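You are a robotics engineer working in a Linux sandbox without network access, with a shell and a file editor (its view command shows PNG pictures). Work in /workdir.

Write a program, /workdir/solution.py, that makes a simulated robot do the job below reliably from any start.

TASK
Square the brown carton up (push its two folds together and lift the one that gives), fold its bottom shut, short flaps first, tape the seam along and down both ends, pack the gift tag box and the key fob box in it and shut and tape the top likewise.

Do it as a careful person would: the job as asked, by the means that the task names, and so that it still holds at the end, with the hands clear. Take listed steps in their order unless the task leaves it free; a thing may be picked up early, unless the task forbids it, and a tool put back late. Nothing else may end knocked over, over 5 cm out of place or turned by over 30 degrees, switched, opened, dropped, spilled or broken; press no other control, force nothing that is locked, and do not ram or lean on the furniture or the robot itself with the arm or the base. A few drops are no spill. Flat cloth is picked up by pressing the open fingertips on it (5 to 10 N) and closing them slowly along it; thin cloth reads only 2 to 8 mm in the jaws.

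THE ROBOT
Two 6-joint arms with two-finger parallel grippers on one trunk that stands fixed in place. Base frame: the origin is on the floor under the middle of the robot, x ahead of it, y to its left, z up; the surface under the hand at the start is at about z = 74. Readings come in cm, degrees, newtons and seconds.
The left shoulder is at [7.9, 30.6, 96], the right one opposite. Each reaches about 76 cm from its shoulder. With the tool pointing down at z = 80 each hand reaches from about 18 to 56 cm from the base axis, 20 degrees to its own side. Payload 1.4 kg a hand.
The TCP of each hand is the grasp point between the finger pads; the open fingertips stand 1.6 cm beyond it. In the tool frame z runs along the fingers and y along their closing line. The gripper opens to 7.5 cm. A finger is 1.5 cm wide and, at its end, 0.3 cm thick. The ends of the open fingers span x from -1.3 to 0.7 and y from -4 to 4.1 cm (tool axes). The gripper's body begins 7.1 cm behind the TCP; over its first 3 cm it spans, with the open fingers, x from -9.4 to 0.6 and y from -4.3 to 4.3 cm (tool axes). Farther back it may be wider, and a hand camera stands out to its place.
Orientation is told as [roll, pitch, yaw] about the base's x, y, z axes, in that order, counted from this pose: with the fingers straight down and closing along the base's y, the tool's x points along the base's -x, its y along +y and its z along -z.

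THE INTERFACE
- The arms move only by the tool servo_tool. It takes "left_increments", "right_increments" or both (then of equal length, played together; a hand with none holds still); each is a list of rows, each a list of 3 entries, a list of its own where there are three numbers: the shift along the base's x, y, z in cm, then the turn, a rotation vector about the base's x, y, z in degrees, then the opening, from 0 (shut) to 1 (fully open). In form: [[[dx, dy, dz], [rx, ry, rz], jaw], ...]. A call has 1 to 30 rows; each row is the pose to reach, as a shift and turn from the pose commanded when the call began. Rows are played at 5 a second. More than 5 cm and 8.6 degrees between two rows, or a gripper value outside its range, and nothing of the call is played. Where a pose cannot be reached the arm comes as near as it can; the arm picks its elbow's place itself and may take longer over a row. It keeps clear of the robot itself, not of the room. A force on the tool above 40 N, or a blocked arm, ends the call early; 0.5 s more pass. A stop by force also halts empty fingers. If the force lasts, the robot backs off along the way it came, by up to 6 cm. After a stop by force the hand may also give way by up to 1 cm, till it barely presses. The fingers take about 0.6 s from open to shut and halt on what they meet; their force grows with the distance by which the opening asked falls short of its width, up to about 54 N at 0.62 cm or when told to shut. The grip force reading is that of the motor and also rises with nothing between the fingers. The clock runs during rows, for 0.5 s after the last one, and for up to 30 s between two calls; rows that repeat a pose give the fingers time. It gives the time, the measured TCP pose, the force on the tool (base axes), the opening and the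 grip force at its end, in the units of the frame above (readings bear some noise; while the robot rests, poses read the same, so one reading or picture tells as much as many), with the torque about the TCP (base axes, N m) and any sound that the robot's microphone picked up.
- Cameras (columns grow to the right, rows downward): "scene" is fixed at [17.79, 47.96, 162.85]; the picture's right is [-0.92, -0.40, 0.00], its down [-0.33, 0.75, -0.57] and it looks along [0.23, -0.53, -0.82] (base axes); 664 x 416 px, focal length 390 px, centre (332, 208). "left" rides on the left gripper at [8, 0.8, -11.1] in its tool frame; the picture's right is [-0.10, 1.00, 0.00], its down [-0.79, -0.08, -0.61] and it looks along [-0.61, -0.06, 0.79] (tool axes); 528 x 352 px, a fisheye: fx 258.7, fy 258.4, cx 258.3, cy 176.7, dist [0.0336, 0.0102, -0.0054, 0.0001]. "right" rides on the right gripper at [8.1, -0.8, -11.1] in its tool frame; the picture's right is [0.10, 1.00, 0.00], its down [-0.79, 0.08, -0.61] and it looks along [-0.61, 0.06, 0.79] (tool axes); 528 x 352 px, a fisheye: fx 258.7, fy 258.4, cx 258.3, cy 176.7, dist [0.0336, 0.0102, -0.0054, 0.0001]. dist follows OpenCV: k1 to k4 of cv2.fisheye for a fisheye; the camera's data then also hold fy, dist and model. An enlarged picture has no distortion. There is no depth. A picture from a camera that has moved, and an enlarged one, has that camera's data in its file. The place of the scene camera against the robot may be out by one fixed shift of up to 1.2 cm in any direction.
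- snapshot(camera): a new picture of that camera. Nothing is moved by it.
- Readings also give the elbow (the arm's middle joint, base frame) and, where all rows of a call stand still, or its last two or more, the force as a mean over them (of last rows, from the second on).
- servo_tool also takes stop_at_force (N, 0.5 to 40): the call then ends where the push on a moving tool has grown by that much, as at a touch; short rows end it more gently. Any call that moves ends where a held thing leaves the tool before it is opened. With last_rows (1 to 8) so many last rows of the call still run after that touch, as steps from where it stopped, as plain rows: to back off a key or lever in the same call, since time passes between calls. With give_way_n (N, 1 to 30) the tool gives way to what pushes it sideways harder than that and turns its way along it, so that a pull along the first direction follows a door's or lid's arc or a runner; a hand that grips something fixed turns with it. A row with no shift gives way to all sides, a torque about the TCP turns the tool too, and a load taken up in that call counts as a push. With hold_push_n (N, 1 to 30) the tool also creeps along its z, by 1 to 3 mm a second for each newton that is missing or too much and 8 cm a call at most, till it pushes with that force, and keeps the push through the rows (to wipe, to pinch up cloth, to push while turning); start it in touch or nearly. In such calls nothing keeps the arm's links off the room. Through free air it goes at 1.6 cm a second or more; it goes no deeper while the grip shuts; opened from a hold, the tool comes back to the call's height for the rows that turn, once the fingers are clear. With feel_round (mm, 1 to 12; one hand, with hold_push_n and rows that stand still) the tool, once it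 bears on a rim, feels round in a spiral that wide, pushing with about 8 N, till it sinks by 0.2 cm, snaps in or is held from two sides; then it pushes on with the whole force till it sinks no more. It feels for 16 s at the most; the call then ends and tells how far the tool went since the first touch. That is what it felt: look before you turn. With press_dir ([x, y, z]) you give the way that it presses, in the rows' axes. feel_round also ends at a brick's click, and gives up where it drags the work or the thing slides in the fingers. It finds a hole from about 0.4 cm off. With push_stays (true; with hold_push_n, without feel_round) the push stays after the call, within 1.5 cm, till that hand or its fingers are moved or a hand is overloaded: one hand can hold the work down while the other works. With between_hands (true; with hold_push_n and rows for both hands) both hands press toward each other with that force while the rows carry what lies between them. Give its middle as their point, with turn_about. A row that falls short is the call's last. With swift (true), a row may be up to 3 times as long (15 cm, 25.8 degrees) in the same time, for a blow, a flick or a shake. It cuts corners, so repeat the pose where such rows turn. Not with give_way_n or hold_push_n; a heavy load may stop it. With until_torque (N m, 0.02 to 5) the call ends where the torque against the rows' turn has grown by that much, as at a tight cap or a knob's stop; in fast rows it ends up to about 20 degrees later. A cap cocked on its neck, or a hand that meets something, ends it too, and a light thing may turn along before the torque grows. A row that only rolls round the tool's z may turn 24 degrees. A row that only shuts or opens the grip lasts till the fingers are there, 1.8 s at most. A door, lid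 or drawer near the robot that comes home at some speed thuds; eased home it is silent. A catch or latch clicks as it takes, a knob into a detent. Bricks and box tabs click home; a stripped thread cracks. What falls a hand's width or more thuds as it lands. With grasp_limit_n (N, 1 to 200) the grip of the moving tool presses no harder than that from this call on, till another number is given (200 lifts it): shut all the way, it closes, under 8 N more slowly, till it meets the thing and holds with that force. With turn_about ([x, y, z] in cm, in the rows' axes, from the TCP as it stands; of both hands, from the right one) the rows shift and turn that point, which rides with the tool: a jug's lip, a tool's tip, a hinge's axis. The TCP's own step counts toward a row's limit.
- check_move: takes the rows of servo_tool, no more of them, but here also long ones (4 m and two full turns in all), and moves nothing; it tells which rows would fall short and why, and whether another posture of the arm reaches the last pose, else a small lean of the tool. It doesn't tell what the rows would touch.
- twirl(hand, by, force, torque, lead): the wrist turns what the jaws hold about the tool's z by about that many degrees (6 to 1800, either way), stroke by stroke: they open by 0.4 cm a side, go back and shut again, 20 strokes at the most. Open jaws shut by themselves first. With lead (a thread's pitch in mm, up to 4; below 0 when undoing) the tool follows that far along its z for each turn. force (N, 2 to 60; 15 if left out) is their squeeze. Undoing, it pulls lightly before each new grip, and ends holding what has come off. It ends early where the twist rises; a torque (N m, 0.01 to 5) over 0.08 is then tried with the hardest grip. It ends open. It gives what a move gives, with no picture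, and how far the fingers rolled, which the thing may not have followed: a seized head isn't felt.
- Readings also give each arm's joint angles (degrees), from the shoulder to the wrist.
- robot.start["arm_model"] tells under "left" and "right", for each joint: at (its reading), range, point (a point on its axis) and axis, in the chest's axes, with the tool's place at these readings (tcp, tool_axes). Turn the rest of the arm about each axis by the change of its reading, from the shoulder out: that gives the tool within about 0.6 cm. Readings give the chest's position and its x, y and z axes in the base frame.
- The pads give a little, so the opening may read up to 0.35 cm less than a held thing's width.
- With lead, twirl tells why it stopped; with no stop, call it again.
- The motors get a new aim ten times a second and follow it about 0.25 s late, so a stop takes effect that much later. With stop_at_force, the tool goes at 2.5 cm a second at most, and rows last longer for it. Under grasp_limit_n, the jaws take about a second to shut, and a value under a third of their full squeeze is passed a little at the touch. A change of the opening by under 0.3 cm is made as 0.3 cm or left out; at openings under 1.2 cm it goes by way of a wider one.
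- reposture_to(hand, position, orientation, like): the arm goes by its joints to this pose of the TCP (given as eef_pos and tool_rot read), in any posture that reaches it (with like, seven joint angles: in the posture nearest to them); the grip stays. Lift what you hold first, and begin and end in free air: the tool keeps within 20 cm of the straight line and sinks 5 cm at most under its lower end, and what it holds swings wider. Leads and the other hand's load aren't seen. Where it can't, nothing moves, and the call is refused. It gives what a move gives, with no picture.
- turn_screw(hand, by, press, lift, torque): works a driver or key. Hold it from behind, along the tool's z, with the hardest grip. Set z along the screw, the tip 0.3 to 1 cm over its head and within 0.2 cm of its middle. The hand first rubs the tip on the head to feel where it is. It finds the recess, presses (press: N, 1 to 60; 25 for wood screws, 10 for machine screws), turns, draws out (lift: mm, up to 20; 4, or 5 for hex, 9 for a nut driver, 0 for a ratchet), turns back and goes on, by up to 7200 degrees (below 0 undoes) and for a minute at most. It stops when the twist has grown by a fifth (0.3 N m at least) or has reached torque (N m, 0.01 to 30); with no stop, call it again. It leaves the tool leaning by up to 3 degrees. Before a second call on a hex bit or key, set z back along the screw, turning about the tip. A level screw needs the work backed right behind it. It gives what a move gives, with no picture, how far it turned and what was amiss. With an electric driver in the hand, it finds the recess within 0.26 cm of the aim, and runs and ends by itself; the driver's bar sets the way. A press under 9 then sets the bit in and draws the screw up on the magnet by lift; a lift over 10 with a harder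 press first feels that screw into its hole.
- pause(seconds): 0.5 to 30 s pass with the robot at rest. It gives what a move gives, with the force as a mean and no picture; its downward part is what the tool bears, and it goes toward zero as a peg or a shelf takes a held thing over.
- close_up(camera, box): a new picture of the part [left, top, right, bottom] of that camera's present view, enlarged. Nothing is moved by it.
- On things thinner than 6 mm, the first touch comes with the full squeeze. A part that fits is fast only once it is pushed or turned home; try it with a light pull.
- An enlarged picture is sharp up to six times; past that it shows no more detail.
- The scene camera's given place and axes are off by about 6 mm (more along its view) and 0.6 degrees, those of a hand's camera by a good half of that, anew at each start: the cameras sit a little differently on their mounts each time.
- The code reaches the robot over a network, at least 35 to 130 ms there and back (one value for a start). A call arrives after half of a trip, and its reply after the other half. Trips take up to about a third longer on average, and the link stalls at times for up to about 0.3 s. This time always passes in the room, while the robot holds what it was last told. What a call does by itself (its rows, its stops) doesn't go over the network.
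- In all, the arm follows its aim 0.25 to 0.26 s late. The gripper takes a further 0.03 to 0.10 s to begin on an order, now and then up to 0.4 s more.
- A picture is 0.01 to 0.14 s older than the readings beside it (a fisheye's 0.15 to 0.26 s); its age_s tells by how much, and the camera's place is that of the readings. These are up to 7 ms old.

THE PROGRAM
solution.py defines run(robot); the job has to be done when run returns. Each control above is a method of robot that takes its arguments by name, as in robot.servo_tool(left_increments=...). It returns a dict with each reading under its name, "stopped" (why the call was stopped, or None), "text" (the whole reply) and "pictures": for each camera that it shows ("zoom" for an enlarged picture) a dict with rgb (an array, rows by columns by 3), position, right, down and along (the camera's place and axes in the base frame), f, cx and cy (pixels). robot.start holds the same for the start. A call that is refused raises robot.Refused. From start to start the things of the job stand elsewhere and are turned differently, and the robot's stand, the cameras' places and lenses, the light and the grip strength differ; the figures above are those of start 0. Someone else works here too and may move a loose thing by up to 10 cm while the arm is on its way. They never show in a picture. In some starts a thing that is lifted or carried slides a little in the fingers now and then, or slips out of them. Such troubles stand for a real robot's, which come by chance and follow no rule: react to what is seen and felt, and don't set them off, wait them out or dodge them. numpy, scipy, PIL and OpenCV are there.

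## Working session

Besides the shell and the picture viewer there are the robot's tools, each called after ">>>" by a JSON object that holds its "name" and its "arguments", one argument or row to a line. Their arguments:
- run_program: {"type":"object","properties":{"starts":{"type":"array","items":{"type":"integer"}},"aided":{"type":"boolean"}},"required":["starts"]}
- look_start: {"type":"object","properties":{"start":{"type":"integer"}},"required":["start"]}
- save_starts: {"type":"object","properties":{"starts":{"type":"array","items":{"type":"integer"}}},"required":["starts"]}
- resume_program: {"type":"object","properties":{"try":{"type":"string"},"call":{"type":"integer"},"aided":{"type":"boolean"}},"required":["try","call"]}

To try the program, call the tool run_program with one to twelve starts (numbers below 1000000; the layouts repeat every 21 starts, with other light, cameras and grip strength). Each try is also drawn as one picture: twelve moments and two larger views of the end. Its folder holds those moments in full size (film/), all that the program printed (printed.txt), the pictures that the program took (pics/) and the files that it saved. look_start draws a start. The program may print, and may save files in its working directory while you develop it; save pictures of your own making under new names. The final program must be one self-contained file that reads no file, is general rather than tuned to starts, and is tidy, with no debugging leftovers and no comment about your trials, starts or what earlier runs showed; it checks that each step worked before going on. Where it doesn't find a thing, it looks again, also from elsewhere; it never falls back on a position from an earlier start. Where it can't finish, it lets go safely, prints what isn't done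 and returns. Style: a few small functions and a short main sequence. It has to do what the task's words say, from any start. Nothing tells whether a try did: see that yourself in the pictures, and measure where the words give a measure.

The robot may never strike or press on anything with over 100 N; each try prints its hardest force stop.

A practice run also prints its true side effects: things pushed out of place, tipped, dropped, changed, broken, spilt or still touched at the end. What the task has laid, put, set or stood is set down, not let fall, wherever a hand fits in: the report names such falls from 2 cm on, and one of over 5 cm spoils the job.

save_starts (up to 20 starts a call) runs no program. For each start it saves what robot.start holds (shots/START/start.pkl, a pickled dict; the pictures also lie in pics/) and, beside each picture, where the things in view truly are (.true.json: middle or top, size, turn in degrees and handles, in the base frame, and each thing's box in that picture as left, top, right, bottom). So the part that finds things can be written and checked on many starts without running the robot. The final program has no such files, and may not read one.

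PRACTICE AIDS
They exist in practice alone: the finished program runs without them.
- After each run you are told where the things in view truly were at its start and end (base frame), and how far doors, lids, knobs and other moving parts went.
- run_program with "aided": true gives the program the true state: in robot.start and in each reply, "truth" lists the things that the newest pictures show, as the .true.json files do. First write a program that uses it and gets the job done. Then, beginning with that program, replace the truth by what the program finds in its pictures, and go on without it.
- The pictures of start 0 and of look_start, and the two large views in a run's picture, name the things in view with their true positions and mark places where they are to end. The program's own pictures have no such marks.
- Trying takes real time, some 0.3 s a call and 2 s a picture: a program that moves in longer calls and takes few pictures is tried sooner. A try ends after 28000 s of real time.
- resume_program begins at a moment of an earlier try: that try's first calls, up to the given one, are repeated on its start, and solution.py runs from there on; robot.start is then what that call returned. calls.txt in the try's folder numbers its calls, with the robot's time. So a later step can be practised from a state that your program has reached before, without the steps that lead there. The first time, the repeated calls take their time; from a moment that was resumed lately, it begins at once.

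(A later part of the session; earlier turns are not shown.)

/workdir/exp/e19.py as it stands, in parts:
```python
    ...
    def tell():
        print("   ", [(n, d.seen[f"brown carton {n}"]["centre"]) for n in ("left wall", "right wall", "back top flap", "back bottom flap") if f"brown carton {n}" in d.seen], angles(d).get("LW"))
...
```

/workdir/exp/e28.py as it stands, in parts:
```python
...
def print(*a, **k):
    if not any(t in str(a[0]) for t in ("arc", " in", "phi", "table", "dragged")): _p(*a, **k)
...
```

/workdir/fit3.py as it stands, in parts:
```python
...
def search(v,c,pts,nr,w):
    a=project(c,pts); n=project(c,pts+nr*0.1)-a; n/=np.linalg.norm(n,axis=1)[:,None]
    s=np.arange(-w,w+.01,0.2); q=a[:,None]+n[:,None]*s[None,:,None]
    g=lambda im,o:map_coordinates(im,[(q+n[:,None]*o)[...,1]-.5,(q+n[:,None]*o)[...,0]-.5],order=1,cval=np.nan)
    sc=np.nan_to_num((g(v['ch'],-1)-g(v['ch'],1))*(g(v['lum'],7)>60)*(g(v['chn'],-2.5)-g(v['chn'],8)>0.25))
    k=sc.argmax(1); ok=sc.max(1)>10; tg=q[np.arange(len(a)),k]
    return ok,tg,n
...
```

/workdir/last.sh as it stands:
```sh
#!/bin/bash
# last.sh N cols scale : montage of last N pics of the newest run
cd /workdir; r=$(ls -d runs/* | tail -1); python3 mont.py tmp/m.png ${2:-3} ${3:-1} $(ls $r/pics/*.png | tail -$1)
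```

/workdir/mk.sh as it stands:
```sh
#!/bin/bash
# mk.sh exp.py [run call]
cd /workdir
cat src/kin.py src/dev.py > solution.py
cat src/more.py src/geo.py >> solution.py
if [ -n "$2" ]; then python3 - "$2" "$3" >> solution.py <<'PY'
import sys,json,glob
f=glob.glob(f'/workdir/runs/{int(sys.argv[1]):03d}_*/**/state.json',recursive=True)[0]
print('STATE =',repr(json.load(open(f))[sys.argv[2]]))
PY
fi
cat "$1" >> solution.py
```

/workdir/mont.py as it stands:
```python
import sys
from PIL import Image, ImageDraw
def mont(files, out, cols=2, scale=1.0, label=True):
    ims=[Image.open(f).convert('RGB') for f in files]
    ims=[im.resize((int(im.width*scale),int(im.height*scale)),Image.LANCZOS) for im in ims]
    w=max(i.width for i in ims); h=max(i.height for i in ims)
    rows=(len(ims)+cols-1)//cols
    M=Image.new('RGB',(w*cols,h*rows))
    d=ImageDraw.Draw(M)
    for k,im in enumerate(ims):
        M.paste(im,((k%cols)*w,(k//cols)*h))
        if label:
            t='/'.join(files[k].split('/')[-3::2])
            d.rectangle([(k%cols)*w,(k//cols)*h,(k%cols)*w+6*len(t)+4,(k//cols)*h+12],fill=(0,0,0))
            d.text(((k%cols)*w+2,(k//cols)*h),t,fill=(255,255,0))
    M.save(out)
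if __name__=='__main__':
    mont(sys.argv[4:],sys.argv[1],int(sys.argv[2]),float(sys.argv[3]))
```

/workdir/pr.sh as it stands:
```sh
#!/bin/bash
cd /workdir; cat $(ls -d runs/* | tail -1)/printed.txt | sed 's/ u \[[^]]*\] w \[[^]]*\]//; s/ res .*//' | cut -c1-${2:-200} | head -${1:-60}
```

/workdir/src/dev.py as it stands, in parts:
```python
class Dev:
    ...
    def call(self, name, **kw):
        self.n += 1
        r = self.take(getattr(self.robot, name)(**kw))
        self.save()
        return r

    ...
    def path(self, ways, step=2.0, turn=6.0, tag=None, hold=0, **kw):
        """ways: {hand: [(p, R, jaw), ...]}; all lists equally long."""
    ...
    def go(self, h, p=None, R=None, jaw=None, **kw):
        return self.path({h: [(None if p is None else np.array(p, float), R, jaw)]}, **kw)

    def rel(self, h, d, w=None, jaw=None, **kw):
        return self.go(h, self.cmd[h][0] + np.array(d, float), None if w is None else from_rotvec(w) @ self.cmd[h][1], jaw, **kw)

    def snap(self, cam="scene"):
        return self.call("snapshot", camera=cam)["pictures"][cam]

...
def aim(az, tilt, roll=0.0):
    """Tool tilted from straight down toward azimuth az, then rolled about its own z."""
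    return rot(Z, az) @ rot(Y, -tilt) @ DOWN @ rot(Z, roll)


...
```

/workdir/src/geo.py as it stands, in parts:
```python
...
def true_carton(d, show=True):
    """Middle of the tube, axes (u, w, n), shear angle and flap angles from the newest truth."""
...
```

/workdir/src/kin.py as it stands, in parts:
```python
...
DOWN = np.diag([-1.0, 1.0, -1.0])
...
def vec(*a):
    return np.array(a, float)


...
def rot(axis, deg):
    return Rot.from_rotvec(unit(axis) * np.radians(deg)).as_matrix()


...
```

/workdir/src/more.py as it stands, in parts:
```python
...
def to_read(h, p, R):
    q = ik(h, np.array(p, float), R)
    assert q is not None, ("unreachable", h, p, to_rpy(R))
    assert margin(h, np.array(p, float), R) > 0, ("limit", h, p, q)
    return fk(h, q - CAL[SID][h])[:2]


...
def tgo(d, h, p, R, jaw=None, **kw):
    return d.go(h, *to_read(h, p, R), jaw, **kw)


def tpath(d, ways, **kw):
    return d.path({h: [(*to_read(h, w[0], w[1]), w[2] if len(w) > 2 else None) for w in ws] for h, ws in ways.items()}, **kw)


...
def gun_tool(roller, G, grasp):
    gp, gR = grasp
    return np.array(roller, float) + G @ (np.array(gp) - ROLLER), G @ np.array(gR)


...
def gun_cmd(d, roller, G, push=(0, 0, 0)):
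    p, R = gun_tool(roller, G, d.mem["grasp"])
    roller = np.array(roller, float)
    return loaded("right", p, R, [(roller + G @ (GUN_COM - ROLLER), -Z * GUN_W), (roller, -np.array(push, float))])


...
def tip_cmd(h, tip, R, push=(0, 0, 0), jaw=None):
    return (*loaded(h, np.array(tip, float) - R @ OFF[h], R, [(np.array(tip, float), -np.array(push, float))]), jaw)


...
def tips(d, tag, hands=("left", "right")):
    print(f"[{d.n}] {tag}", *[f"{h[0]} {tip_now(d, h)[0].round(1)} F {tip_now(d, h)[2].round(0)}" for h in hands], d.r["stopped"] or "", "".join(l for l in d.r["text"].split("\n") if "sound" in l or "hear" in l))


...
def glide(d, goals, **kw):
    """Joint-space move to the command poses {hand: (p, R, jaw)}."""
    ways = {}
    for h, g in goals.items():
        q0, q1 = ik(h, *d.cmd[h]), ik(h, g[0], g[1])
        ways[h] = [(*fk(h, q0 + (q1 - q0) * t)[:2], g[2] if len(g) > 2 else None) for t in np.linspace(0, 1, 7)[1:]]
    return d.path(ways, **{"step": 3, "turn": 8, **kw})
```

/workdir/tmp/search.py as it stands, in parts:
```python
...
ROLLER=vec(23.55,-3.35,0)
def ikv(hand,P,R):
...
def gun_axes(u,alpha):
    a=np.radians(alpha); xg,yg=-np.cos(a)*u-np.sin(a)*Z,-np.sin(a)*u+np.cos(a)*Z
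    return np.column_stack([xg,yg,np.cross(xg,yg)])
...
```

>>> {"name": "resume_program", "arguments": {
  "try": "runs/058_start13",
  "call": 73,
  "aided": true
}}

```text
start 13: the program ran to its end; ended at 441 s after 30 calls; force stops 0; side effects: none; picture: runs/060_start13/film.png
truly, at the start (base frame, cm): brown carton middle [45.3, -11.9, 74.2], turned -90.0 degrees; gift tag box middle [62.5, 8.4, 77.7], turned -69.0 degrees; brown carton inside top [40.9, -11.9, 81.8], turned -90.0 degrees; key fob box middle [48.1, 21.5, 77.0], turned -135.0 degrees; brown carton back bottom flap middle [36.4, -26.9, 75.1], turned to 0.0 degrees (shut 90.0, open 0.0); brown carton back wall middle [45.3, -26.9, 75.1], turned to 178.0 degrees (shut 90.0, open 0.0); brown carton back top flap middle [54.2, -27.0, 75.1], turned to 0.0 degrees (shut 90.0, open 0.0); blue tape gun middle [59.5, -46.9, 76.9], turned -22.0 degrees
truly, at the end (base frame, cm): brown carton middle [36.0, -0.1, 86.6], turned -88.0 degrees; gift tag box middle [64.8, 18.5, 77.7], turned -91.0 degrees; key fob box middle [62.5, 29.4, 77.0], turned -91.0 degrees; brown carton right bottom flap middle [44.0, -8.2, 93.2], turned to 60.1 degrees (shut 90.0, open 0.0); brown carton left bottom flap middle [43.3, 7.6, 93.3], turned to 58.3 degrees (shut 90.0, open 0.0); brown carton right wall middle [44.0, -11.5, 86.6], turned to 87.1 degrees (shut 90.0, open 0.0); brown carton left wall middle [43.4, 10.9, 86.6], turned to 87.1 degrees (shut 90.0, open 0.0); brown carton back bottom flap middle [51.4, -0.5, 95.5], turned to -1.3 degrees (shut 90.0, open 0.0); brown carton front bottom flap middle [35.9, -0.1, 95.5], turned to -1.2 degrees (shut 90.0, open 0.0); brown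 carton back wall middle [51.3, -0.5, 86.6], turned to 92.9 degrees (shut 90.0, open 0.0); brown carton right top flap middle [43.9, -11.5, 78.2], turned to -0.0 degrees (shut 90.0, open 0.0); brown carton left top flap middle [43.4, 10.8, 78.2], turned to 1.0 degrees (shut 90.0, open 0.0); brown carton back top flap middle [51.3, -0.5, 77.8], turned to 1.0 degrees (shut 90.0, open 0.0); brown carton front top flap middle [36.0, -0.1, 77.8], turned to 0.8 degrees (shut 90.0, open 0.0); leaflet middle [86.3, -10.6, 87.3], turned -100.0 degrees
truly, parts that move: brown carton back bottom flap turns from 90 (shut) to 0 (open) degrees: 0 at the start, -1.5 to 0 on the way, -1.3 at the end; brown carton back wall turns from 90 (shut) to 0 (open) degrees: 178 at the start, 92.5 to 178 on the way, 92.9 at the end; brown carton back top flap turns from 90 (shut) to 0 (open) degrees: 0 at the start, 0 to 1.9 on the way, 1 at the end; brown carton right bottom flap turns from 90 (shut) to 0 (open) degrees: 60.1 at the start, 60.1 to 105.5 on the way, 60.1 at the end; brown carton left bottom flap turns from 90 (shut) to 0 (open) degrees: 58.3 at the start, 58.3 to 100.7 on the way, 58.3 at the end; brown carton right wall turns from 90 (shut) to 0 (open) degrees: 87.2 at the start, 87.1 to 87.5 on the way, 87.1 at the end; brown carton left wall turns from 90 (shut) to 0 (open) degrees: 87.2 at the start, 87.1 to 87.5 on the way, 87.1 at the end; brown carton front bottom flap turns from 90 (shut) to 0 (open) degrees: -1.5 at the start, -1.5 to -1.2 on the way, -1.2 at the end
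   [73] carton [43.8 -0.2 86.6] u [ 0.03 -1.    0.  ] w [ 0. -0. -1.] th 87.2 {'RBF': 60.1, 'LBF': 58.3} res 0.07 12
[75] deep 0 l [44.3  5.4 90.7] F [-0.  1.  3.] r [44.5 -5.6 90.9] F [-0. -1.  4.]  
   [75] carton [43.9 -0.2 86.6] u [ 0.02 -1.   -0.  ] w [-0.  0. -1.] th 87.4 {'RBF': 104.1, 'LBF': 100.7} res 0.07 12
   [77] carton [43.7 -0.3 86.6] u [ 0.02 -1.   -0.  ] w [-0.  0. -1.] th 87.1 {'RBF': 60.1, 'LBF': 58.3} res 0.07 12
[80] deep 1 l [44.3  5.2 90.7] F [-0.  1.  3.] r [44.5 -5.5 90.7] F [ 0. -0.  3.]  
   [80] carton [43.8 -0.3 86.6] u [ 0.02 -1.    0.  ] w [-0. -0. -1.] th 87.4 {'RBF': 105.0, 'LBF': 100.1} res 0.06 12
   [82] carton [43.7 -0.3 86.6] u [ 0.03 -1.   -0.  ] w [-0.  0. -1.] th 87.2 {'RBF': 60.1, 'LBF': 58.3} res 0.07 12
[85] deep 1 l [44.4  5.2 90.7] F [-0.  1.  3.] r [44.4 -5.6 90.8] F [-0. -1.  4.]  
   [85] carton [43.8 -0.2 86.6] u [ 0.03 -1.    0.  ] w [-0. -0. -1.] th 87.4 {'RBF': 104.0, 'LBF': 100.4} res 0.07 12
   [87] carton [43.6 -0.3 86.6] u [ 0.03 -1.   -0.  ] w [-0.  0. -1.] th 87.1 {'RBF': 60.1, 'LBF': 58.3} res 0.07 12
[91] deep 2 l [44.3  5.2 90.7] F [-0.  1.  3.] r [44.4 -5.5 90.7] F [-0. -0.  3.]  
   [91] carton [43.7 -0.2 86.6] u [ 0.03 -1.   -0.  ] w [-0.  0. -1.] th 87.4 {'RBF': 104.9, 'LBF': 100.7} res 0.07 12
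   [93] carton [43.7 -0.2 86.6] u [ 0.03 -1.    0.  ] w [-0. -0. -1.] th 87.2 {'RBF': 60.1, 'LBF': 58.3} res 0.07 12
[99] deep 4 l [44.2  5.1 90.7] F [-0.  1.  3.] r [44.5 -5.4 90.6] F [ 0. -0.  3.]  
   [99] carton [43.8 -0.2 86.6] u [ 0.03 -1.    0.  ] w [-0. -0. -1.] th 87.4 {'RBF': 105.5, 'LBF': 100.3} res 0.07 12
   [101] carton [43.7 -0.3 86.6] u [ 0.02 -1.   -0.  ] w [ 0.  0. -1.] th 87.1 {'RBF': 60.1, 'LBF': 58.3} res 0.08 12
   [103] carton [43.7 -0.3 86.6] u [ 0.02 -1.   -0.  ] w [ 0.  0. -1.] th 87.1 {'RBF': 60.1, 'LBF': 58.3} res 0.08 12
```

```bash
cd /workdir
cat > exp/e39.py <<'E'
SID = 13
def run(robot):
    d = Dev(robot)
    c, A, th, fl = true_carton(d)
    S = {"left": 1, "right": -1}
    d.path({h: [(d.cmd[h][0] + Y*s*8 + Z*4, None, .45)] for h, s in S.items()})
    d.path({"right": [(d.cmd["right"][0] - Y*10, None, .45)]})
    yaw0 = np.degrees(np.arctan2(A[1,2], A[0,2]))
    def hand(c, yaw, back=0):
        R = aim(yaw - 90, 50)
        return c + rot(Z, yaw) @ vec(7.7, 7.8, 10.3) - R[:,2]*back, R
    tgo(d, "left", *hand(c, yaw0, 7)); tgo(d, "left", *hand(c, yaw0), step=1)
    d.go("left", jaw=0, hold=4, tag="pinch"); true_carton(d)
    tgo(d, "left", *hand(c + Z*1.2, yaw0), step=1, tag="lift"); true_carton(d)
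    c2 = vec(43, 0, c[2])
    tpath(d, {"left": [hand(c + (c2-c)*t + Z*1.2, yaw0 + (90-yaw0)*t) for t in np.linspace(0,1,7)[1:]]}, step=1.2, turn=5, tag="turned"); true_carton(d)
    tgo(d, "left", *hand(c2, 90), step=1); d.go("left", jaw=.45, hold=4); tgo(d, "left", *hand(c2, 90, 6)); c = true_carton(d)[0]
    d.snap()
    def at(f, r, tilt, jaw=.6):
        a = np.radians(f)
        return {h: [tip_cmd(h, c + Y*s*(7.5 - r*np.sin(a) + .35*np.cos(a)) + Z*(5.05 + r*np.cos(a) + .35*np.sin(a)), aim(-90*s, tilt), jaw=jaw)] for h, s in S.items()}
    d.rel("left", Y*8)
    glide(d, {h: w[0] for h, w in at(-45, 7, 65).items()})
    for f in (0, 10, 20, 30, 45, 60, 80, 100):
        d.path(at(f, 5.5 if f < 50 else 4.8, 68), step=1); tips(d, f"f {f}"); true_carton(d)
    d.snap()
E
./mk.sh exp/e39.py 58 73
```

```text
(no output)
```

>>> {"name": "resume_program", "arguments": {
  "try": "runs/058_start13",
  "call": 73,
  "aided": true
}}

```text
start 13: the program ran to its end; ended at 139 s after 2 calls; force stops 0; side effects: none; picture: runs/061_start13/film.png
truly, at the start (base frame, cm): brown carton middle [45.3, -11.9, 74.2], turned -90.0 degrees; gift tag box middle [62.5, 8.4, 77.7], turned -69.0 degrees; brown carton inside top [40.9, -11.9, 81.8], turned -90.0 degrees; key fob box middle [48.1, 21.5, 77.0], turned -135.0 degrees; brown carton back bottom flap middle [36.4, -26.9, 75.1], turned to 0.0 degrees (shut 90.0, open 0.0); brown carton back wall middle [45.3, -26.9, 75.1], turned to 178.0 degrees (shut 90.0, open 0.0); brown carton back top flap middle [54.2, -27.0, 75.1], turned to 0.0 degrees (shut 90.0, open 0.0); blue tape gun middle [59.5, -46.9, 76.9], turned -22.0 degrees
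truly, at the end (base frame, cm): brown carton middle [36.1, -0.1, 86.6], turned -89.0 degrees; gift tag box middle [64.8, 18.5, 77.7], turned -91.0 degrees; key fob box middle [62.5, 29.4, 77.0], turned -91.0 degrees; brown carton left bottom flap middle [43.4, 7.7, 93.3], turned to 58.3 degrees (shut 90.0, open 0.0); brown carton left wall middle [43.5, 10.9, 86.6], turned to 87.2 degrees (shut 90.0, open 0.0); brown carton right bottom flap middle [44.1, -8.1, 93.2], turned to 60.1 degrees (shut 90.0, open 0.0); brown carton front bottom flap middle [36.0, -0.1, 95.5], turned to -1.5 degrees (shut 90.0, open 0.0); brown carton back bottom flap middle [51.5, -0.4, 95.5], turned to -1.5 degrees (shut 90.0, open 0.0); brown carton right wall middle [44.1, -11.4, 86.6], turned to 87.2 degrees (shut 90.0, open 0.0); brown carton left top flap middle [43.5, 10.8, 78.2], turned to 1.3 degrees (shut 90.0, open 0.0); brown carton back wall middle [51.4, -0.4, 86.6], turned to 92.8 degrees (shut 90.0, open 0.0); brown carton right top flap middle [44.0, -11.4, 78.2], turned to -0.0 degrees (shut 90.0, open 0.0); brown carton front top flap middle [36.2, -0.1, 77.8], turned to 1.1 degrees (shut 90.0, open 0.0); brown carton back top flap middle [51.4, -0.4, 77.8], turned to 1.4 degrees (shut 90.0, open 0.0); blue tape gun middle [59.5, -46.9, 76.9], turned -22.0 degrees
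truly, parts that move: brown carton back bottom flap turns from 90 (shut) to 0 (open) degrees: 0 at the start, -1.5 to 0 on the way, -1.5 at the end; brown carton back wall turns from 90 (shut) to 0 (open) degrees: 178 at the start, 92.8 to 178 on the way, 92.8 at the end; brown carton back top flap turns from 90 (shut) to 0 (open) degrees: 0 at the start, 0 to 1.4 on the way, 1.4 at the end; brown carton right bottom flap turns from 90 (shut) to 0 (open) degrees: 60.1 at the start, 60.1 to 60.1 on the way, 60.1 at the end; brown carton left bottom flap turns from 90 (shut) to 0 (open) degrees: 58.3 at the start, 58.3 to 58.3 on the way, 58.3 at the end; brown carton right wall turns from 90 (shut) to 0 (open) degrees: 87.2 at the start, 87.2 to 87.2 on the way, 87.2 at the end; brown carton left wall turns from 90 (shut) to 0 (open) degrees: 87.2 at the start, 87.2 to 87.2 on the way, 87.2 at the end; brown carton front bottom flap turns from 90 (shut) to 0 (open) degrees: -1.5 at the start, -1.5 to -1.5 on the way, -1.5 at the end
   [73] carton [43.8 -0.2 86.6] u [ 0.03 -1.    0.  ] w [ 0. -0. -1.] th 87.2 {'RBF': 60.1, 'LBF': 58.3} res 0.07 12
SHORT 75 ['right hand out of reach, approached as far as the arm can: row 5 (row 5: joint 4 at its end (1 is at the shoulder); short by 2.1 cm and 0.0 degrees)']
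```

```bash
/workdir/pr.sh 12
```

```text
   [73] carton [43.8 -0.2 86.6] th 87.2 {'RBF': 60.1, 'LBF': 58.3}
SHORT 75 ['right hand out of reach, approached as far as the arm can: row 5 (row 5: joint 4 at its end (1 is at the shoulder); short by 2.1 cm and 0.0 degrees)']
```

```bash
cd /workdir; cat > dry.py <<'E'
"""Kinematic dry run of solution.py (resume states only): reports rows outside the joint limits."""
import runpy, numpy as np, os, io, contextlib, sys
os.chdir('/workdir/tmp')
G = runpy.run_path('/workdir/solution.py'); S = G['STATE']
class Mock:
    def __init__(s):
        s.cmd = {h: (np.array(v[0]), np.array(v[1])) for h, v in S['cmd'].items()}; s.n = S['n']; s.start = s.read(); s.rows = 0
    def read(s):
        r = {'stopped': None, 'text': '', 'truth': list(S['truth'].values()), 'pictures': {k: {'rgb': np.zeros((416,664,3))} for k in ('scene','left','right','zoom')}}
        for h, (p, R) in s.cmd.items():
            r.update({h+'_eef_pos': p, h+'_tool_rot': G['to_rpy'](R), h+'_force': [0]*3, h+'_ft_torque': [0]*3, h+'_finger_gap': 1, h+'_grip_force': 0})
        return r
    def servo_tool(s, **k):
        s.n += 1
        for h in s.cmd:
            if h+'_increments' in k:
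                p0, R0 = s.cmd[h]; worst = (99,)
                for dp, w, j in k[h+'_increments']:
                    s.cmd[h] = (p0 + dp, G['from_rotvec'](w) @ R0)
                    m = G['margin'](h, *s.cmd[h])
                    if m < worst[0]: worst = (m, s.cmd[h][0], G['ik'](h, *s.cmd[h]))
                if worst[0] < 3: print('  call', s.n, h, 'margin', *worst, file=sys.stderr)
        return s.read()
    def __getattr__(s, name):
        def f(**k):
            s.n += 1
            return s.read()
        return f
with contextlib.redirect_stdout(io.StringIO()):
    m = Mock(); G['run'](m)
print('dry ok, calls to', m.n)
E
echo 'if [ -n "$2" ]; then python3 dry.py 2>&1 | tail -12; fi' >> mk.sh
sed -i 's/d.path({"right": \[(d.cmd\["right"\]\[0\] - Y\*10, None, .45)\]})/glide(d, {"right": (vec(42,-30,95), aim(45,45), .45)})/' exp/e39.py; ./mk.sh exp/e39.py 58 73
```

```text
dry ok, calls to 95
```

>>> {"name": "resume_program", "arguments": {
  "try": "runs/058_start13",
  "call": 73,
  "aided": true
}}

```text
start 13: the program ran to its end; ended at 167 s after 22 calls; force stops 0; side effects: carton is still touched; carton back is still touched; carton back bottom is still touched; carton front bottom is still touched; picture: runs/062_start13/film.png
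truly, at the start (base frame, cm): brown carton middle [45.3, -11.9, 74.2], turned -90.0 degrees; gift tag box middle [62.5, 8.4, 77.7], turned -69.0 degrees; brown carton inside top [40.9, -11.9, 81.8], turned -90.0 degrees; key fob box middle [48.1, 21.5, 77.0], turned -135.0 degrees; brown carton back bottom flap middle [36.4, -26.9, 75.1], turned to 0.0 degrees (shut 90.0, open 0.0); brown carton back wall middle [45.3, -26.9, 75.1], turned to 178.0 degrees (shut 90.0, open 0.0); brown carton back top flap middle [54.2, -27.0, 75.1], turned to 0.0 degrees (shut 90.0, open 0.0); blue tape gun middle [59.5, -46.9, 76.9], turned -22.0 degrees
truly, at the end (base frame, cm): brown carton middle [42.4, -7.5, 86.6], turned -1.0 degrees; gift tag box middle [64.8, 18.5, 77.7], turned -91.0 degrees; brown carton inside top [42.5, 0.2, 91.1], turned -1.0 degrees; key fob box middle [62.5, 29.4, 77.0], turned -91.0 degrees; brown carton front bottom flap middle [42.4, -7.4, 95.5], turned to 1.5 degrees (shut 90.0, open 0.0); brown carton back bottom flap middle [42.6, 7.8, 95.5], turned to 1.4 degrees (shut 90.0, open 0.0); brown carton back wall middle [42.6, 7.8, 86.6], turned to 90.1 degrees (shut 90.0, open 0.0); brown carton right bottom flap middle [50.4, 0.0, 93.2], turned to 60.0 degrees (shut 90.0, open 0.0); brown carton right wall middle [53.7, 0.0, 86.6], turned to 89.9 degrees (shut 90.0, open 0.0); brown carton front top flap middle [42.4, -7.6, 77.8], turned to -1.2 degrees (shut 90.0, open 0.0); brown carton left bottom flap middle [34.6, 0.3, 93.3], turned to 58.3 degrees (shut 90.0, open 0.0); brown carton back top flap middle [42.6, 7.6, 77.8], turned to 3.1 degrees (shut 90.0, open 0.0); brown carton left wall middle [31.3, 0.4, 86.6], turned to 89.9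 degrees (shut 90.0, open 0.0); brown carton right top flap middle [53.7, 0.0, 78.1], turned to -0.0 degrees (shut 90.0, open 0.0); brown carton left top flap middle [31.4, 0.4, 78.1], turned to 1.2 degrees (shut 90.0, open 0.0); leaflet middle [86.3, -10.6, 87.3], turned -100.0 degrees
truly, parts that move: brown carton back bottom flap turns from 90 (shut) to 0 (open) degrees: 0 at the start, -2 to 5.1 on the way, 1.4 at the end; brown carton back wall turns from 90 (shut) to 0 (open) degrees: 178 at the start, 90.1 to 178 on the way, 90.1 at the end; brown carton back top flap turns from 90 (shut) to 0 (open) degrees: 0 at the start, 0 to 3.1 on the way, 3.1 at the end; brown carton right bottom flap turns from 90 (shut) to 0 (open) degrees: 60.1 at the start, 60 to 60.1 on the way, 60 at the end; brown carton left bottom flap turns from 90 (shut) to 0 (open) degrees: 58.3 at the start, 58.2 to 58.3 on the way, 58.3 at the end; brown carton right wall turns from 90 (shut) to 0 (open) degrees: 87.2 at the start, 86.2 to 89.9 on the way, 89.9 at the end; brown carton left wall turns from 90 (shut) to 0 (open) degrees: 87.2 at the start, 86.2 to 89.9 on the way, 89.9 at the end; brown carton front bottom flap turns from 90 (shut) to 0 (open) degrees: -1.5 at the start, -1.5 to 4.9 on the way, 1.5 at the end
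u [ 0.02 -1.   -0.  ] w [ 0.  0. -1.] th 87.0 {'RBF': 60.1, 'LBF': 58.3} res 0.07 12
[79] lift l p [51.38  7.11 98.65] rpy [  3.2 -48.6 -90.6] err [ 0.07  0.05 -0.14] [ 0.  -0.   0.1] F [-3.2, -0.1, -1.9] T [0.02, -0.06, -0.04] gap 0.26 50.8 
   [79] carton [44.2 -0.1 87.5] u [ 0.02 -1.    0.  ] w [ 0.04  0.   -1.  ] th 86.2 {'RBF': 60.1, 'LBF': 58.3} res 0.07 12
[80] turned l p [34.9   7.38 98.77] rpy [ -2.5 -52.    2.3] err [-0.3   0.2  -0.43] [ 0.3  1.  -0.5] F [-0.3, 2.1, -4.2] T [-0.05, 0.02, -0.1] gap 0.26 50.8 
   [80] carton [42.5  0.2 86.9] u [ 1.   -0.02 -0.01] w [-0.01  0.02 -1.  ] th 86.6 {'RBF': 60.1, 'LBF': 58.2} res 0.06 12
   [83] carton [42.7 -0.1 86.6] u [ 1.   -0.02 -0.  ] w [-0.  0. -1.] th 86.7 {'RBF': 60.1, 'LBF': 58.2} res 0.07 12
[87] f 0 l [42.8  7.9 97. ] F [ 0.  0. -0.] r [42.8 -8.1 97. ] F [-0. -1.  0.]  
   [87] carton [42.7 -0.2 86.6] u [ 1.   -0.02 -0.  ] w [-0. -0. -1.] th 86.8 {'RBF': 60.1, 'LBF': 58.2} res 0.07 12
[88] f 10 l [43.   7.5 96.8] F [-0.  2.  0.] r [42.9 -7.7 96.9] F [-1. -3.  1.]  
   [88] carton [42.4 -0.1 86.6] u [ 1.   -0.01  0.  ] w [ 0. -0. -1.] th 89.1 {'FBF': 3.5, 'RBF': 60.1, 'BBF': 3.7, 'LBF': 58.2} res 0.07 12
[89] f 20 l [43.3  7.4 96.4] F [-0.  6.  1.] r [43.5 -7.5 96.6] F [-1. -7.  2.]  
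   [89] carton [42.4 -0.1 86.6] u [ 1.   -0.01  0.  ] w [ 0. -0. -1.] th 89.8 {'FBF': 4.9, 'RBF': 60.1, 'BBF': 5.1, 'LBF': 58.3} res 0.07 12
[90] f 30 l [43.9  7.4 95.9] F [-1. 10.  2.] r [43.8 -7.6 95.6] F [-1. -9.  2.]  
   [90] carton [42.4 -0.1 86.6] u [ 1.   -0.01  0.  ] w [ 0.  0. -1.] th 89.8 {'FBF': 4.9, 'RBF': 60.1, 'BBF': 5.1, 'LBF': 58.3} res 0.07 12
[91] f 45 l [44.7  7.5 94.5] F [-0. 13.  3.] r [44.6 -7.7 94.5] F [ -1. -14.   3.]  
   [91] carton [42.4 -0.1 86.6] u [ 1.   -0.01  0.  ] w [ 0.  0. -1.] th 89.8 {'FBF': 4.9, 'RBF': 60.1, 'BBF': 5.1, 'LBF': 58.3} res 0.07 12
[92] f 60 l [45.   7.7 92.8] F [-0. 15.  3.] r [44.7 -7.9 92.6] F [ -1. -15.   3.]  
   [92] carton [42.4 -0.1 86.6] u [ 1.   -0.02  0.  ] w [ 0.  0. -1.] th 89.8 {'FBF': 4.8, 'RBF': 60.1, 'BBF': 5.1, 'LBF': 58.3} res 0.07 12
[93] f 80 l [45.6  7.8 91.2] F [-1. 18.  4.] r [45.  -7.8 91.5] F [ -3. -19.   5.]  
   [93] carton [42.5 -0.  86.6] u [ 1.   -0.02 -0.  ] w [-0. -0. -1.] th 89.9 {'RBF': 60.0, 'LBF': 58.3} res 0.06 12
[94] f 100 l [47.4  8.  91.3] F [-0. 20.  6.] r [45.8 -7.7 91.5] F [ -3. -22.   8.]  
   [94] carton [42.5  0.2 86.6] u [ 1.   -0.02 -0.  ] w [-0. -0. -1.] th 89.9 {'RBF': 60.0, 'BTF': 3.1, 'LBF': 58.3} res 0.06 12
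```

```bash
/workdir/pr.sh 12
```

```text
   [73] carton [43.8 -0.2 86.6] th 87.2 {'RBF': 60.1, 'LBF': 58.3}
[78] pinch l p [51.2   7.14 97.5 ] rpy [  3.  -48.7 -90.5] err [-0.12  0.09 -0.09] [-0.1  0.1  0. ] F [1.5, -0.6, 0.4] T [-0.01, -0.02, 0.03] gap 0.26 50.8 
   [78] carton [43.8 -0.2 86.6] th 87.0 {'RBF': 60.1, 'LBF': 58.3}
[79] lift l p [51.38  7.11 98.65] rpy [  3.2 -48.6 -90.6] err [ 0.07  0.05 -0.14] [ 0.  -0.   0.1] F [-3.2, -0.1, -1.9] T [0.02, -0.06, -0.04] gap 0.26 50.8 
   [79] carton [44.2 -0.1 87.5] th 86.2 {'RBF': 60.1, 'LBF': 58.3}
[80] turned l p [34.9   7.38 98.77] rpy [ -2.5 -52.    2.3] err [-0.3   0.2  -0.43] [ 0.3  1.  -0.5] F [-0.3, 2.1, -4.2] T [-0.05, 0.02, -0.1] gap 0.26 50.8 
   [80] carton [42.5  0.2 86.9] th 86.6 {'RBF': 60.1, 'LBF': 58.2}
   [83] carton [42.7 -0.1 86.6] th 86.7 {'RBF': 60.1, 'LBF': 58.2}
[87] f 0 l [42.8  7.9 97. ] F [ 0.  0. -0.] r [42.8 -8.1 97. ] F [-0. -1.  0.]  
   [87] carton [42.7 -0.2 86.6] th 86.8 {'RBF': 60.1, 'LBF': 58.2}
[88] f 10 l [43.   7.5 96.8] F [-0.  2.  0.] r [42.9 -7.7 96.9] F [-1. -3.  1.]  
   [88] carton [42.4 -0.1 86.6] th 89.1 {'FBF': 3.5, 'RBF': 60.1, 'BBF': 3.7, 'LBF': 58.2}
```

```bash
cd /workdir
cat > tmp/s4.py <<'E'
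import sys; sys.argv=['x']; __name__='lib'
exec(open('/workdir/tmp/search.py').read())
xs=np.arange(38,60,2.); ys=np.arange(-18,13,6.)
G=np.array([[x,y,0] for y in ys for x in xs])
path=[(-12.5,-6,85),(-12.5,1.2,80),(-6,1.2,65),(0,1.2,50),(12.5,1.2,45),(12.5,-6,40),(12.5,-6,25)]
for beta in (10,25):
  for az in (135,150,165,180):
    gR=rot(Y,-beta)@DOWN@rot(Z,180); gp=vec(3,0,-0.7); u=rot(Z,az)@X
    m=np.full(len(G),99.)
    for top in (84.5,92):
      for s,h,al in path:
        A=gun_axes(u,al); m=np.minimum(m,ikv('right',G+u*s+Z*(top+h)+A@(gp-ROLLER),A@gR)[0])
    print('beta',beta,'az',az, 'x', xs)
    for y,row in zip(ys,m.reshape(len(ys),-1)): print(f'{y:5.0f}',' '.join(f'{v:3.0f}' if v>0 else '  .' for v in row))
E
python3 tmp/s4.py
```

```text
beta 10 az 135 x [38. 40. 42. 44. 46. 48. 50. 52. 54. 56. 58.]
  -18   6   4   2   1   1   1   2   2   3   4   6
  -12  14  13  12  11  11  11  11  12  13  13  15
   -6  23  22  21  21  21  21  21  21  22  23  23
    0  29  31  31  31  30  30  31  31  32  32  26
    6  29  32  34  36  38  41  42  42  37  27  14
   12  30  32  33  32  31  29  26  23  19   9   .
beta 10 az 150 x [38. 40. 42. 44. 46. 48. 50. 52. 54. 56. 58.]
  -18   .   .   .   .   .   .   .   .   .   .   .
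  -12   .   .   .   .   .   .   .   .   .   .   .
   -6   7   5   4   4   3   3   3   4   5   5   .
    0  16  15  14  13  13  13  13  13  14   .   .
    6  25  24  23  23  22  22  22  21   2   .   .
   12  34  34  33  33  32  29  18   .   .   .   .
beta 10 az 165 x [38. 40. 42. 44. 46. 48. 50. 52. 54. 56. 58.]
  -18   .   .   .   .   .   .   .   .   .   .   .
  -12   .   .   .   .   .   .   .   .   .   .   .
   -6   .   .   .   .   .   .   .   .   .   .   .
    0   .   .   .   .   .   .   .   .   .   .   .
    6   7   6   6   5   5   5   .   .   .   .   .
   12  16  16  15  15   2   .   .   .   .   .   .
beta 10 az 180 x [38. 40. 42. 44. 46. 48. 50. 52. 54. 56. 58.]
  -18   .   .   .   .   .   .   .   .   .   .   .
  -12   .   .   .   .   .   .   .   .   .   .   .
   -6   .   .   .   .   .   .   .   .   .   .   .
    0   .   .   .   .   .   .   .   .   .   .   .
    6   .   .   .   .   .   .   .   .   .   .   .
   12   .   .   .   .   .   .   .   .   .   .   .
beta 25 az 135 x [38. 40. 42. 44. 46. 48. 50. 52. 54. 56. 58.]
  -18  15  18  21  24  27  30  28  26  13   .   .
  -12  16  18  21  24  27  29  32  29  18   .   .
   -6  17  19  21  24  26  28  31  28  16   .   .
    0  17  19  21  23  26  28  30  21   4   .   .
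    6  18  20  21  23  25  23  20   4   .   .   .
   12   .   .   .   .   .   .   .   .   .   .   .
beta 25 az 150 x [38. 40. 42. 44. 46. 48. 50. 52. 54. 56. 58.]
  -18   7  11  10   9   8   8   .   .   .   .   .
  -12  20  22  21  21  21  20   5   .   .   .   .
   -6  23  26  29  31  29  22   5   .   .   .   .
    0  25  27  30  33  27  15   .   .   .   .   .
    6  26  28  31  27  15   .   .   .   .   .   .
   12  27  29  21   7   .   .   .   .   .   .   .
beta 25 az 165 x [38. 40. 42. 44. 46. 48. 50. 52. 54. 56. 58.]
  -18   .   .   .   .   .   .   .   .   .   .   .
  -12   4   1   .   .   .   .   .   .   .   .   .
   -6  15  14  12   9   .   .   .   .   .   .   .
    0  27  24  19   .   .   .   .   .   .   .   .
    6  30  19   2   .   .   .   .   .   .   .   .
   12  12   .   .   .   .   .   .   .   .   .   .
beta 25 az 180 x [38. 40. 42. 44. 46. 48. 50. 52. 54. 56. 58.]
  -18   .   .   .   .   .   .   .   .   .   .   .
  -12   .   .   .   .   .   .   .   .   .   .   .
   -6   .   .   .   .   .   .   .   .   .   .   .
    0   .   .   .   .   .   .   .   .   .   .   .
    6   .   .   .   .   .   .   .   .   .   .   .
   12   .   .   .   .   .   .   .   .   .   .   .
```

```bash
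cd /workdir; cat >> src/geo.py <<'E'


def gun_lying(point, yaw, lift=0.0):
    G = rot(Z, yaw)
    return vec(point[0], point[1], 76.9 + lift) + G @ ROLLER, G


def take_gun(d, point, yaw, beta, flip, gx=3.0):
    d.mem["grasp"] = (vec(gx, 0, -0.5), rot(Y, -beta) @ DOWN @ rot(Z, 180 * flip))
    p, R = gun_tool(*gun_lying(point, yaw), d.mem["grasp"])
    glide(d, {"right": (*to_read("right", p + Z * 9, R), .7)})
    tgo(d, "right", p, R, step=1)
    d.go("right", jaw=0, hold=4, tag="gun")


def lay_gun(d, point, yaw):
    d.path({"right": [gun_cmd(d, *gun_lying(point, yaw, .3))]}, step=.7)
    p, R = gun_tool(*gun_lying(point, yaw), d.mem["grasp"])
    tgo(d, "right", p, R, step=.7); d.go("right", jaw=.7, hold=4)
    tgo(d, "right", p + Z * 9, R)


def yaw_carton(d, c, yaw0, c2, yaw1, up=10.3):
    """Left hand pinches the long flap on the side given by yaw0 (az of its outward normal)."""
    def hand(c, yaw, back=0):
        R = aim(yaw - 90, 50)
        return c + rot(Z, yaw) @ vec(7.7, 7.8, up) - R[:, 2] * back, R
    glide(d, {"left": (*to_read("left", *hand(c, yaw0, 7)), .45)}); tgo(d, "left", *hand(c, yaw0), step=1)
    d.go("left", jaw=0, hold=4)
    tpath(d, {"left": [hand(c + (c2 - c) * t + Z * 1.2, yaw0 + (yaw1 - yaw0) * t) for t in np.linspace(0, 1, 7)] + [hand(c2, yaw1)]}, step=1.2, turn=5)
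    d.go("left", jaw=.45, hold=4); tgo(d, "left", *hand(c2, yaw1, 6))
E
cat > exp/e40.py <<'E'
SID = 13
def run(robot):
    d = Dev(robot)
    c, A, th, fl = true_carton(d)
    S = {"left": 1, "right": -1}
    d.path({h: [(d.cmd[h][0] + Y*s*6 + Z*5, None, .45)] for h, s in S.items()})
    g = d.truth["blue tape gun"]; h0, y0 = vec(*g["handles"][0]), g["yaw"]; d.mem["gun0"] = (h0, y0)
    take_gun(d, h0, y0, 30, 0)
    h1, y1 = vec(47, -40, 0), -105
    d.path({"right": [gun_cmd(d, *gun_lying(h0 + (h1-h0)*t, y0 + (y1-y0)*t, 1.0)) for t in np.linspace(0,1,7)]}, step=1.5, turn=5)
    lay_gun(d, h1, y1)
    yaw_carton(d, c, np.degrees(np.arctan2(A[1,2], A[0,2])), vec(43,-2,c[2]), 60)
    d.snap(); d.tell("gun"); c, A, th, fl = true_carton(d)
    n = A[:,2]*[1,1,0]
    def at(f, r, tilt):
        a = np.radians(f)
        return {h: [tip_cmd(h, c + n*s*(7.5 - r*np.sin(a) + .35*np.cos(a)) + Z*(5.05 + r*np.cos(a) + .35*np.sin(a)), aim({"left": -88, "right": 65}[h], tilt), jaw=0)] for h, s in S.items()}
    d.rel("left", Y*8)
    glide(d, {h: w[0] for h, w in at(-45, 7, 65).items()})
    for f in (0, 20, 45, 70, 90, 105, 115):
        d.path(at(f, 5.5 if f < 50 else 4.6, 66), step=1); tips(d, f"f {f}"); true_carton(d)
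    d.snap(); d.call("pause", seconds=5)
    for f in (70, 40, 0):
        d.path(at(f, 5.5, 66), step=1); tips(d, f"f {f}"); true_carton(d)
    d.snap()
E
./mk.sh exp/e40.py 59 106
```

```text
dry ok, calls to 137
```

>>> {"name": "resume_program", "arguments": {
  "try": "runs/059_start13",
  "call": 106,
  "aided": true
}}

```text
start 13: the program ran to its end; ended at 299 s after 31 calls; force stops 0; side effects: carton back bottom is still touched; picture: runs/063_start13/film.png
truly, at the start (base frame, cm): brown carton middle [45.3, -11.9, 74.2], turned -90.0 degrees; gift tag box middle [62.5, 8.4, 77.7], turned -69.0 degrees; brown carton inside top [40.9, -11.9, 81.8], turned -90.0 degrees; key fob box middle [48.1, 21.5, 77.0], turned -135.0 degrees; brown carton back bottom flap middle [36.4, -26.9, 75.1], turned to 0.0 degrees (shut 90.0, open 0.0); brown carton back wall middle [45.3, -26.9, 75.1], turned to 178.0 degrees (shut 90.0, open 0.0); brown carton back top flap middle [54.2, -27.0, 75.1], turned to 0.0 degrees (shut 90.0, open 0.0); blue tape gun middle [59.5, -46.9, 76.9], turned -22.0 degrees
truly, at the end (base frame, cm): brown carton middle [42.5, -3.6, 87.7], turned -43.0 degrees; gift tag box middle [64.8, 18.5, 77.7], turned -91.0 degrees; key fob box middle [62.5, 29.4, 77.0], turned -91.0 degrees; brown carton back bottom flap middle [52.4, 6.0, 95.0], turned to 33.0 degrees (shut 90.0, open 0.0); brown carton left bottom flap middle [42.7, 6.9, 92.0], turned to 87.1 degrees (shut 90.0, open 0.0); brown carton front bottom flap middle [43.0, -3.1, 96.5], turned to 1.4 degrees (shut 90.0, open 0.0); brown carton right bottom flap middle [53.7, -3.0, 91.9], turned to 88.3 degrees (shut 90.0, open 0.0); brown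 carton back wall middle [53.5, 7.1, 86.6], turned to 92.6 degrees (shut 90.0, open 0.0); brown carton left wall middle [39.8, 9.4, 87.2], turned to 87.4 degrees (shut 90.0, open 0.0); brown carton right wall middle [56.1, -5.9, 87.2], turned to 87.4 degrees (shut 90.0, open 0.0); brown carton front top flap middle [42.0, -4.1, 78.8], turned to 0.1 degrees (shut 90.0, open 0.0); brown carton left top flap middle [39.5, 8.9, 78.7], turned to 1.1 degrees (shut 90.0, open 0.0); brown carton back top flap middle [52.9, 6.5, 77.8], turned to 2.1 degrees (shut 90.0, open 0.0); brown carton right top flap middle [55.7, -6.4, 78.7], turned to -0.0 degrees (shut 90.0, open 0.0); leaflet middle [86.3, -10.6, 87.3], turned -100.0 degrees
truly, parts that move: brown carton back bottom flap turns from 90 (shut) to 0 (open) degrees: 0 at the start, -1.5 to 60.6 on the way, 33 at the end; brown carton back wall turns from 90 (shut) to 0 (open) degrees: 178 at the start, 91.2 to 178 on the way, 92.6 at the end; brown carton back top flap turns from 90 (shut) to 0 (open) degrees: 0 at the start, 0 to 4.5 on the way, 2.1 at the end; brown carton right bottom flap turns from 90 (shut) to 0 (open) degrees: 60.1 at the start, 60.1 to 156.7 on the way, 88.3 at the end; brown carton left bottom flap turns from 90 (shut) to 0 (open) degrees: 58.3 at the start, 58.3 to 154.4 on the way, 87.1 at the end; brown carton right wall turns from 90 (shut) to 0 (open) degrees: 87.2 at the start, 87.1 to 88.8 on the way, 87.4 at the end; brown carton left wall turns from 90 (shut) to 0 (open) degrees: 87.2 at the start, 87.1 to 88.8 on the way, 87.4 at the end; brown carton front bottom flap turns from 90 (shut) to 0 (open) degrees: -1.5 at the start, -1.5 to 8.3 on the way, 1.4 at the end
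 F [-0.7, -0.2, 0.6] T [0.0, 0.03, -0.03] gap 2.2 51.2 
      blue tape gun {'centre': [46.4, -49.5, 76.9], 'yaw': -105.0, 'tilt': 0, 'foot_top_z': [74.0, 79.8], 'handles': [[47.1, -40.0, 76.9]]}
   [122] carton [43.  -1.9 86.6] u [ 0.86 -0.51  0.  ] w [ 0.  0. -1.] th 87.4 {'RBF': 92.3, 'LBF': 83.7} res 0.08 11
[125] f 0 l [47.1  4.8 97.1] F [-0.  0.  0.] r [38.8 -8.8 97.1] F [-1. -2.  1.]  
   [125] carton [43.  -2.  86.7] u [ 0.86 -0.52  0.  ] w [ 0.  0. -1.] th 87.4 {'RBF': 92.3, 'LBF': 83.7} res 0.06 11
[126] f 20 l [47.6  4.3 96.7] F [2. 3. 1.] r [39.3 -7.6 96. ] F [-2. -3.  0.]  
   [126] carton [43.3 -1.5 86.6] u [ 0.84 -0.54  0.  ] w [ 0.  0. -1.] th 87.9 {'FBF': 6.3, 'RBF': 86.1, 'BBF': 7.0, 'LBF': 83.9} res 0.06 11
[127] f 45 l [48.6  3.6 96.5] F [3. 6. 2.] r [39.4 -6.4 93.9] F [-5. -7.  2.]  
   [127] carton [44.4 -0.8 86.6] u [ 0.79 -0.62  0.  ] w [ 0.  0. -1.] th 88.2 {'FBF': 8.3, 'RBF': 86.1, 'BBF': 17.1, 'LBF': 83.8} res 0.07 11
[128] f 70 l [49.2  2.9 96.2] F [4. 7. 5.] r [39.4 -5.9 91.5] F [-6. -8.  2.]  
   [128] carton [45.3 -0.7 86.6] u [ 0.74 -0.67 -0.  ] w [ 0.  0. -1.] th 88.5 {'RBF': 86.4, 'BBF': 25.1, 'LBF': 83.7} res 0.06 11
[129] f 90 l [49.9  2.6 95.7] F [4. 7. 6.] r [39.9 -4.9 91.4] F [-7. -8.  5.]  
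   [129] carton [46.2 -0.2 86.6] u [ 0.7  -0.71 -0.  ] w [-0.  0. -1.] th 88.8 {'RBF': 86.9, 'BBF': 35.7, 'LBF': 83.8} res 0.06 11
[130] f 105 l [49.6  2.2 94.7] F [4. 7. 6.] r [40.3 -4.6 90.7] F [-6. -6.  4.]  
   [130] carton [46.7  0.1 86.6] u [ 0.69 -0.72 -0.  ] w [-0. -0. -1.] th 88.8 {'RBF': 88.1, 'BBF': 53.7, 'BTF': 4.5, 'LBF': 86.4} res 0.08 11
[131] f 115 l [49.1  1.8 94.4] F [3. 6. 7.] r [39.9 -5.  89. ] F [-4. -4.  2.]  
   [131] carton [46.3 -0.2 86.6] u [ 0.69 -0.72 -0.  ] w [-0.  0. -1.] th 88.7 {'RBF': 88.4, 'BBF': 58.5, 'LBF': 86.9} res 0.07 11
[134] f 70 l [45.   0.1 94.6] F [ 1. -1.  1.] r [41.5 -4.4 93.3] F [-1. -1.  1.]  
   [134] carton [47.3  1.  86.6] u [ 0.73 -0.68  0.  ] w [ 0. -0. -1.] th 87.4 {'RBF': 88.9, 'BBF': 60.6, 'BTF': 2.3, 'LBF': 87.1} res 0.07 12
[135] f 40 l [45.2  1.6 96.4] F [ 0. -1.  0.] r [40.8 -5.6 95.9] F [ 1.  1. -1.]  
   [135] carton [47.3  1.  86.6] u [ 0.73 -0.68 -0.  ] w [-0. -0. -1.] th 87.4 {'RBF': 88.4, 'BBF': 36.9, 'BTF': 2.1, 'LBF': 87.1} res 0.08 12
[136] f 0 l [46.9  4.7 97.4] F [-0. -0.  1.] r [39.  -8.6 97.2] F [ 0.  1. -0.]  
   [136] carton [48.   1.7 87.2] u [ 0.73 -0.68  0.  ] w [-0.05 -0.05 -1.  ] th 87.4 {'RBF': 88.3, 'BBF': 33.0, 'BTF': 2.1, 'LBF': 87.1} res 0.06 12
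```

```bash
/workdir/pr.sh 14; cd /workdir; ./last.sh 3 2 1
```

```text
   [106] carton [43.9 -0.3 86.6] th 87.4 {'RBF': 93.1, 'LBF': 93.2}
[110] gun r p [ 53.05 -46.    76.82] rpy [ -1.8 -30.8 -20.6] err [-0.01 -0.11  0.26] [-0.2 -0.2 -0.3] F [-0.7, -0.2, 0.6] T [0.0, 0.03, -0.03] gap 2.2 51.2 
      blue tape gun {'centre': [46.4, -49.5, 76.9], 'yaw': -105.0, 'tilt': 0, 'foot_top_z': [74.0, 79.8], 'handles': [[47.1, -40.0, 76.9]]}
   [122] carton [43.  -1.9 86.6] th 87.4 {'RBF': 92.3, 'LBF': 83.7}
[125] f 0 l [47.1  4.8 97.1] F [-0.  0.  0.] r [38.8 -8.8 97.1] F [-1. -2.  1.]  
   [125] carton [43.  -2.  86.7] th 87.4 {'RBF': 92.3, 'LBF': 83.7}
[126] f 20 l [47.6  4.3 96.7] F [2. 3. 1.] r [39.3 -7.6 96. ] F [-2. -3.  0.]  
   [126] carton [43.3 -1.5 86.6] th 87.9 {'FBF': 6.3, 'RBF': 86.1, 'BBF': 7.0, 'LBF': 83.9}
[127] f 45 l [48.6  3.6 96.5] F [3. 6. 2.] r [39.4 -6.4 93.9] F [-5. -7.  2.]  
   [127] carton [44.4 -0.8 86.6] th 88.2 {'FBF': 8.3, 'RBF': 86.1, 'BBF': 17.1, 'LBF': 83.8}
[128] f 70 l [49.2  2.9 96.2] F [4. 7. 5.] r [39.4 -5.9 91.5] F [-6. -8.  2.]  
   [128] carton [45.3 -0.7 86.6] th 88.5 {'RBF': 86.4, 'BBF': 25.1, 'LBF': 83.7}
[129] f 90 l [49.9  2.6 95.7] F [4. 7. 6.] r [39.9 -4.9 91.4] F [-7. -8.  5.]  
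   [129] carton [46.2 -0.2 86.6] th 88.8 {'RBF': 86.9, 'BBF': 35.7, 'LBF': 83.8}
```

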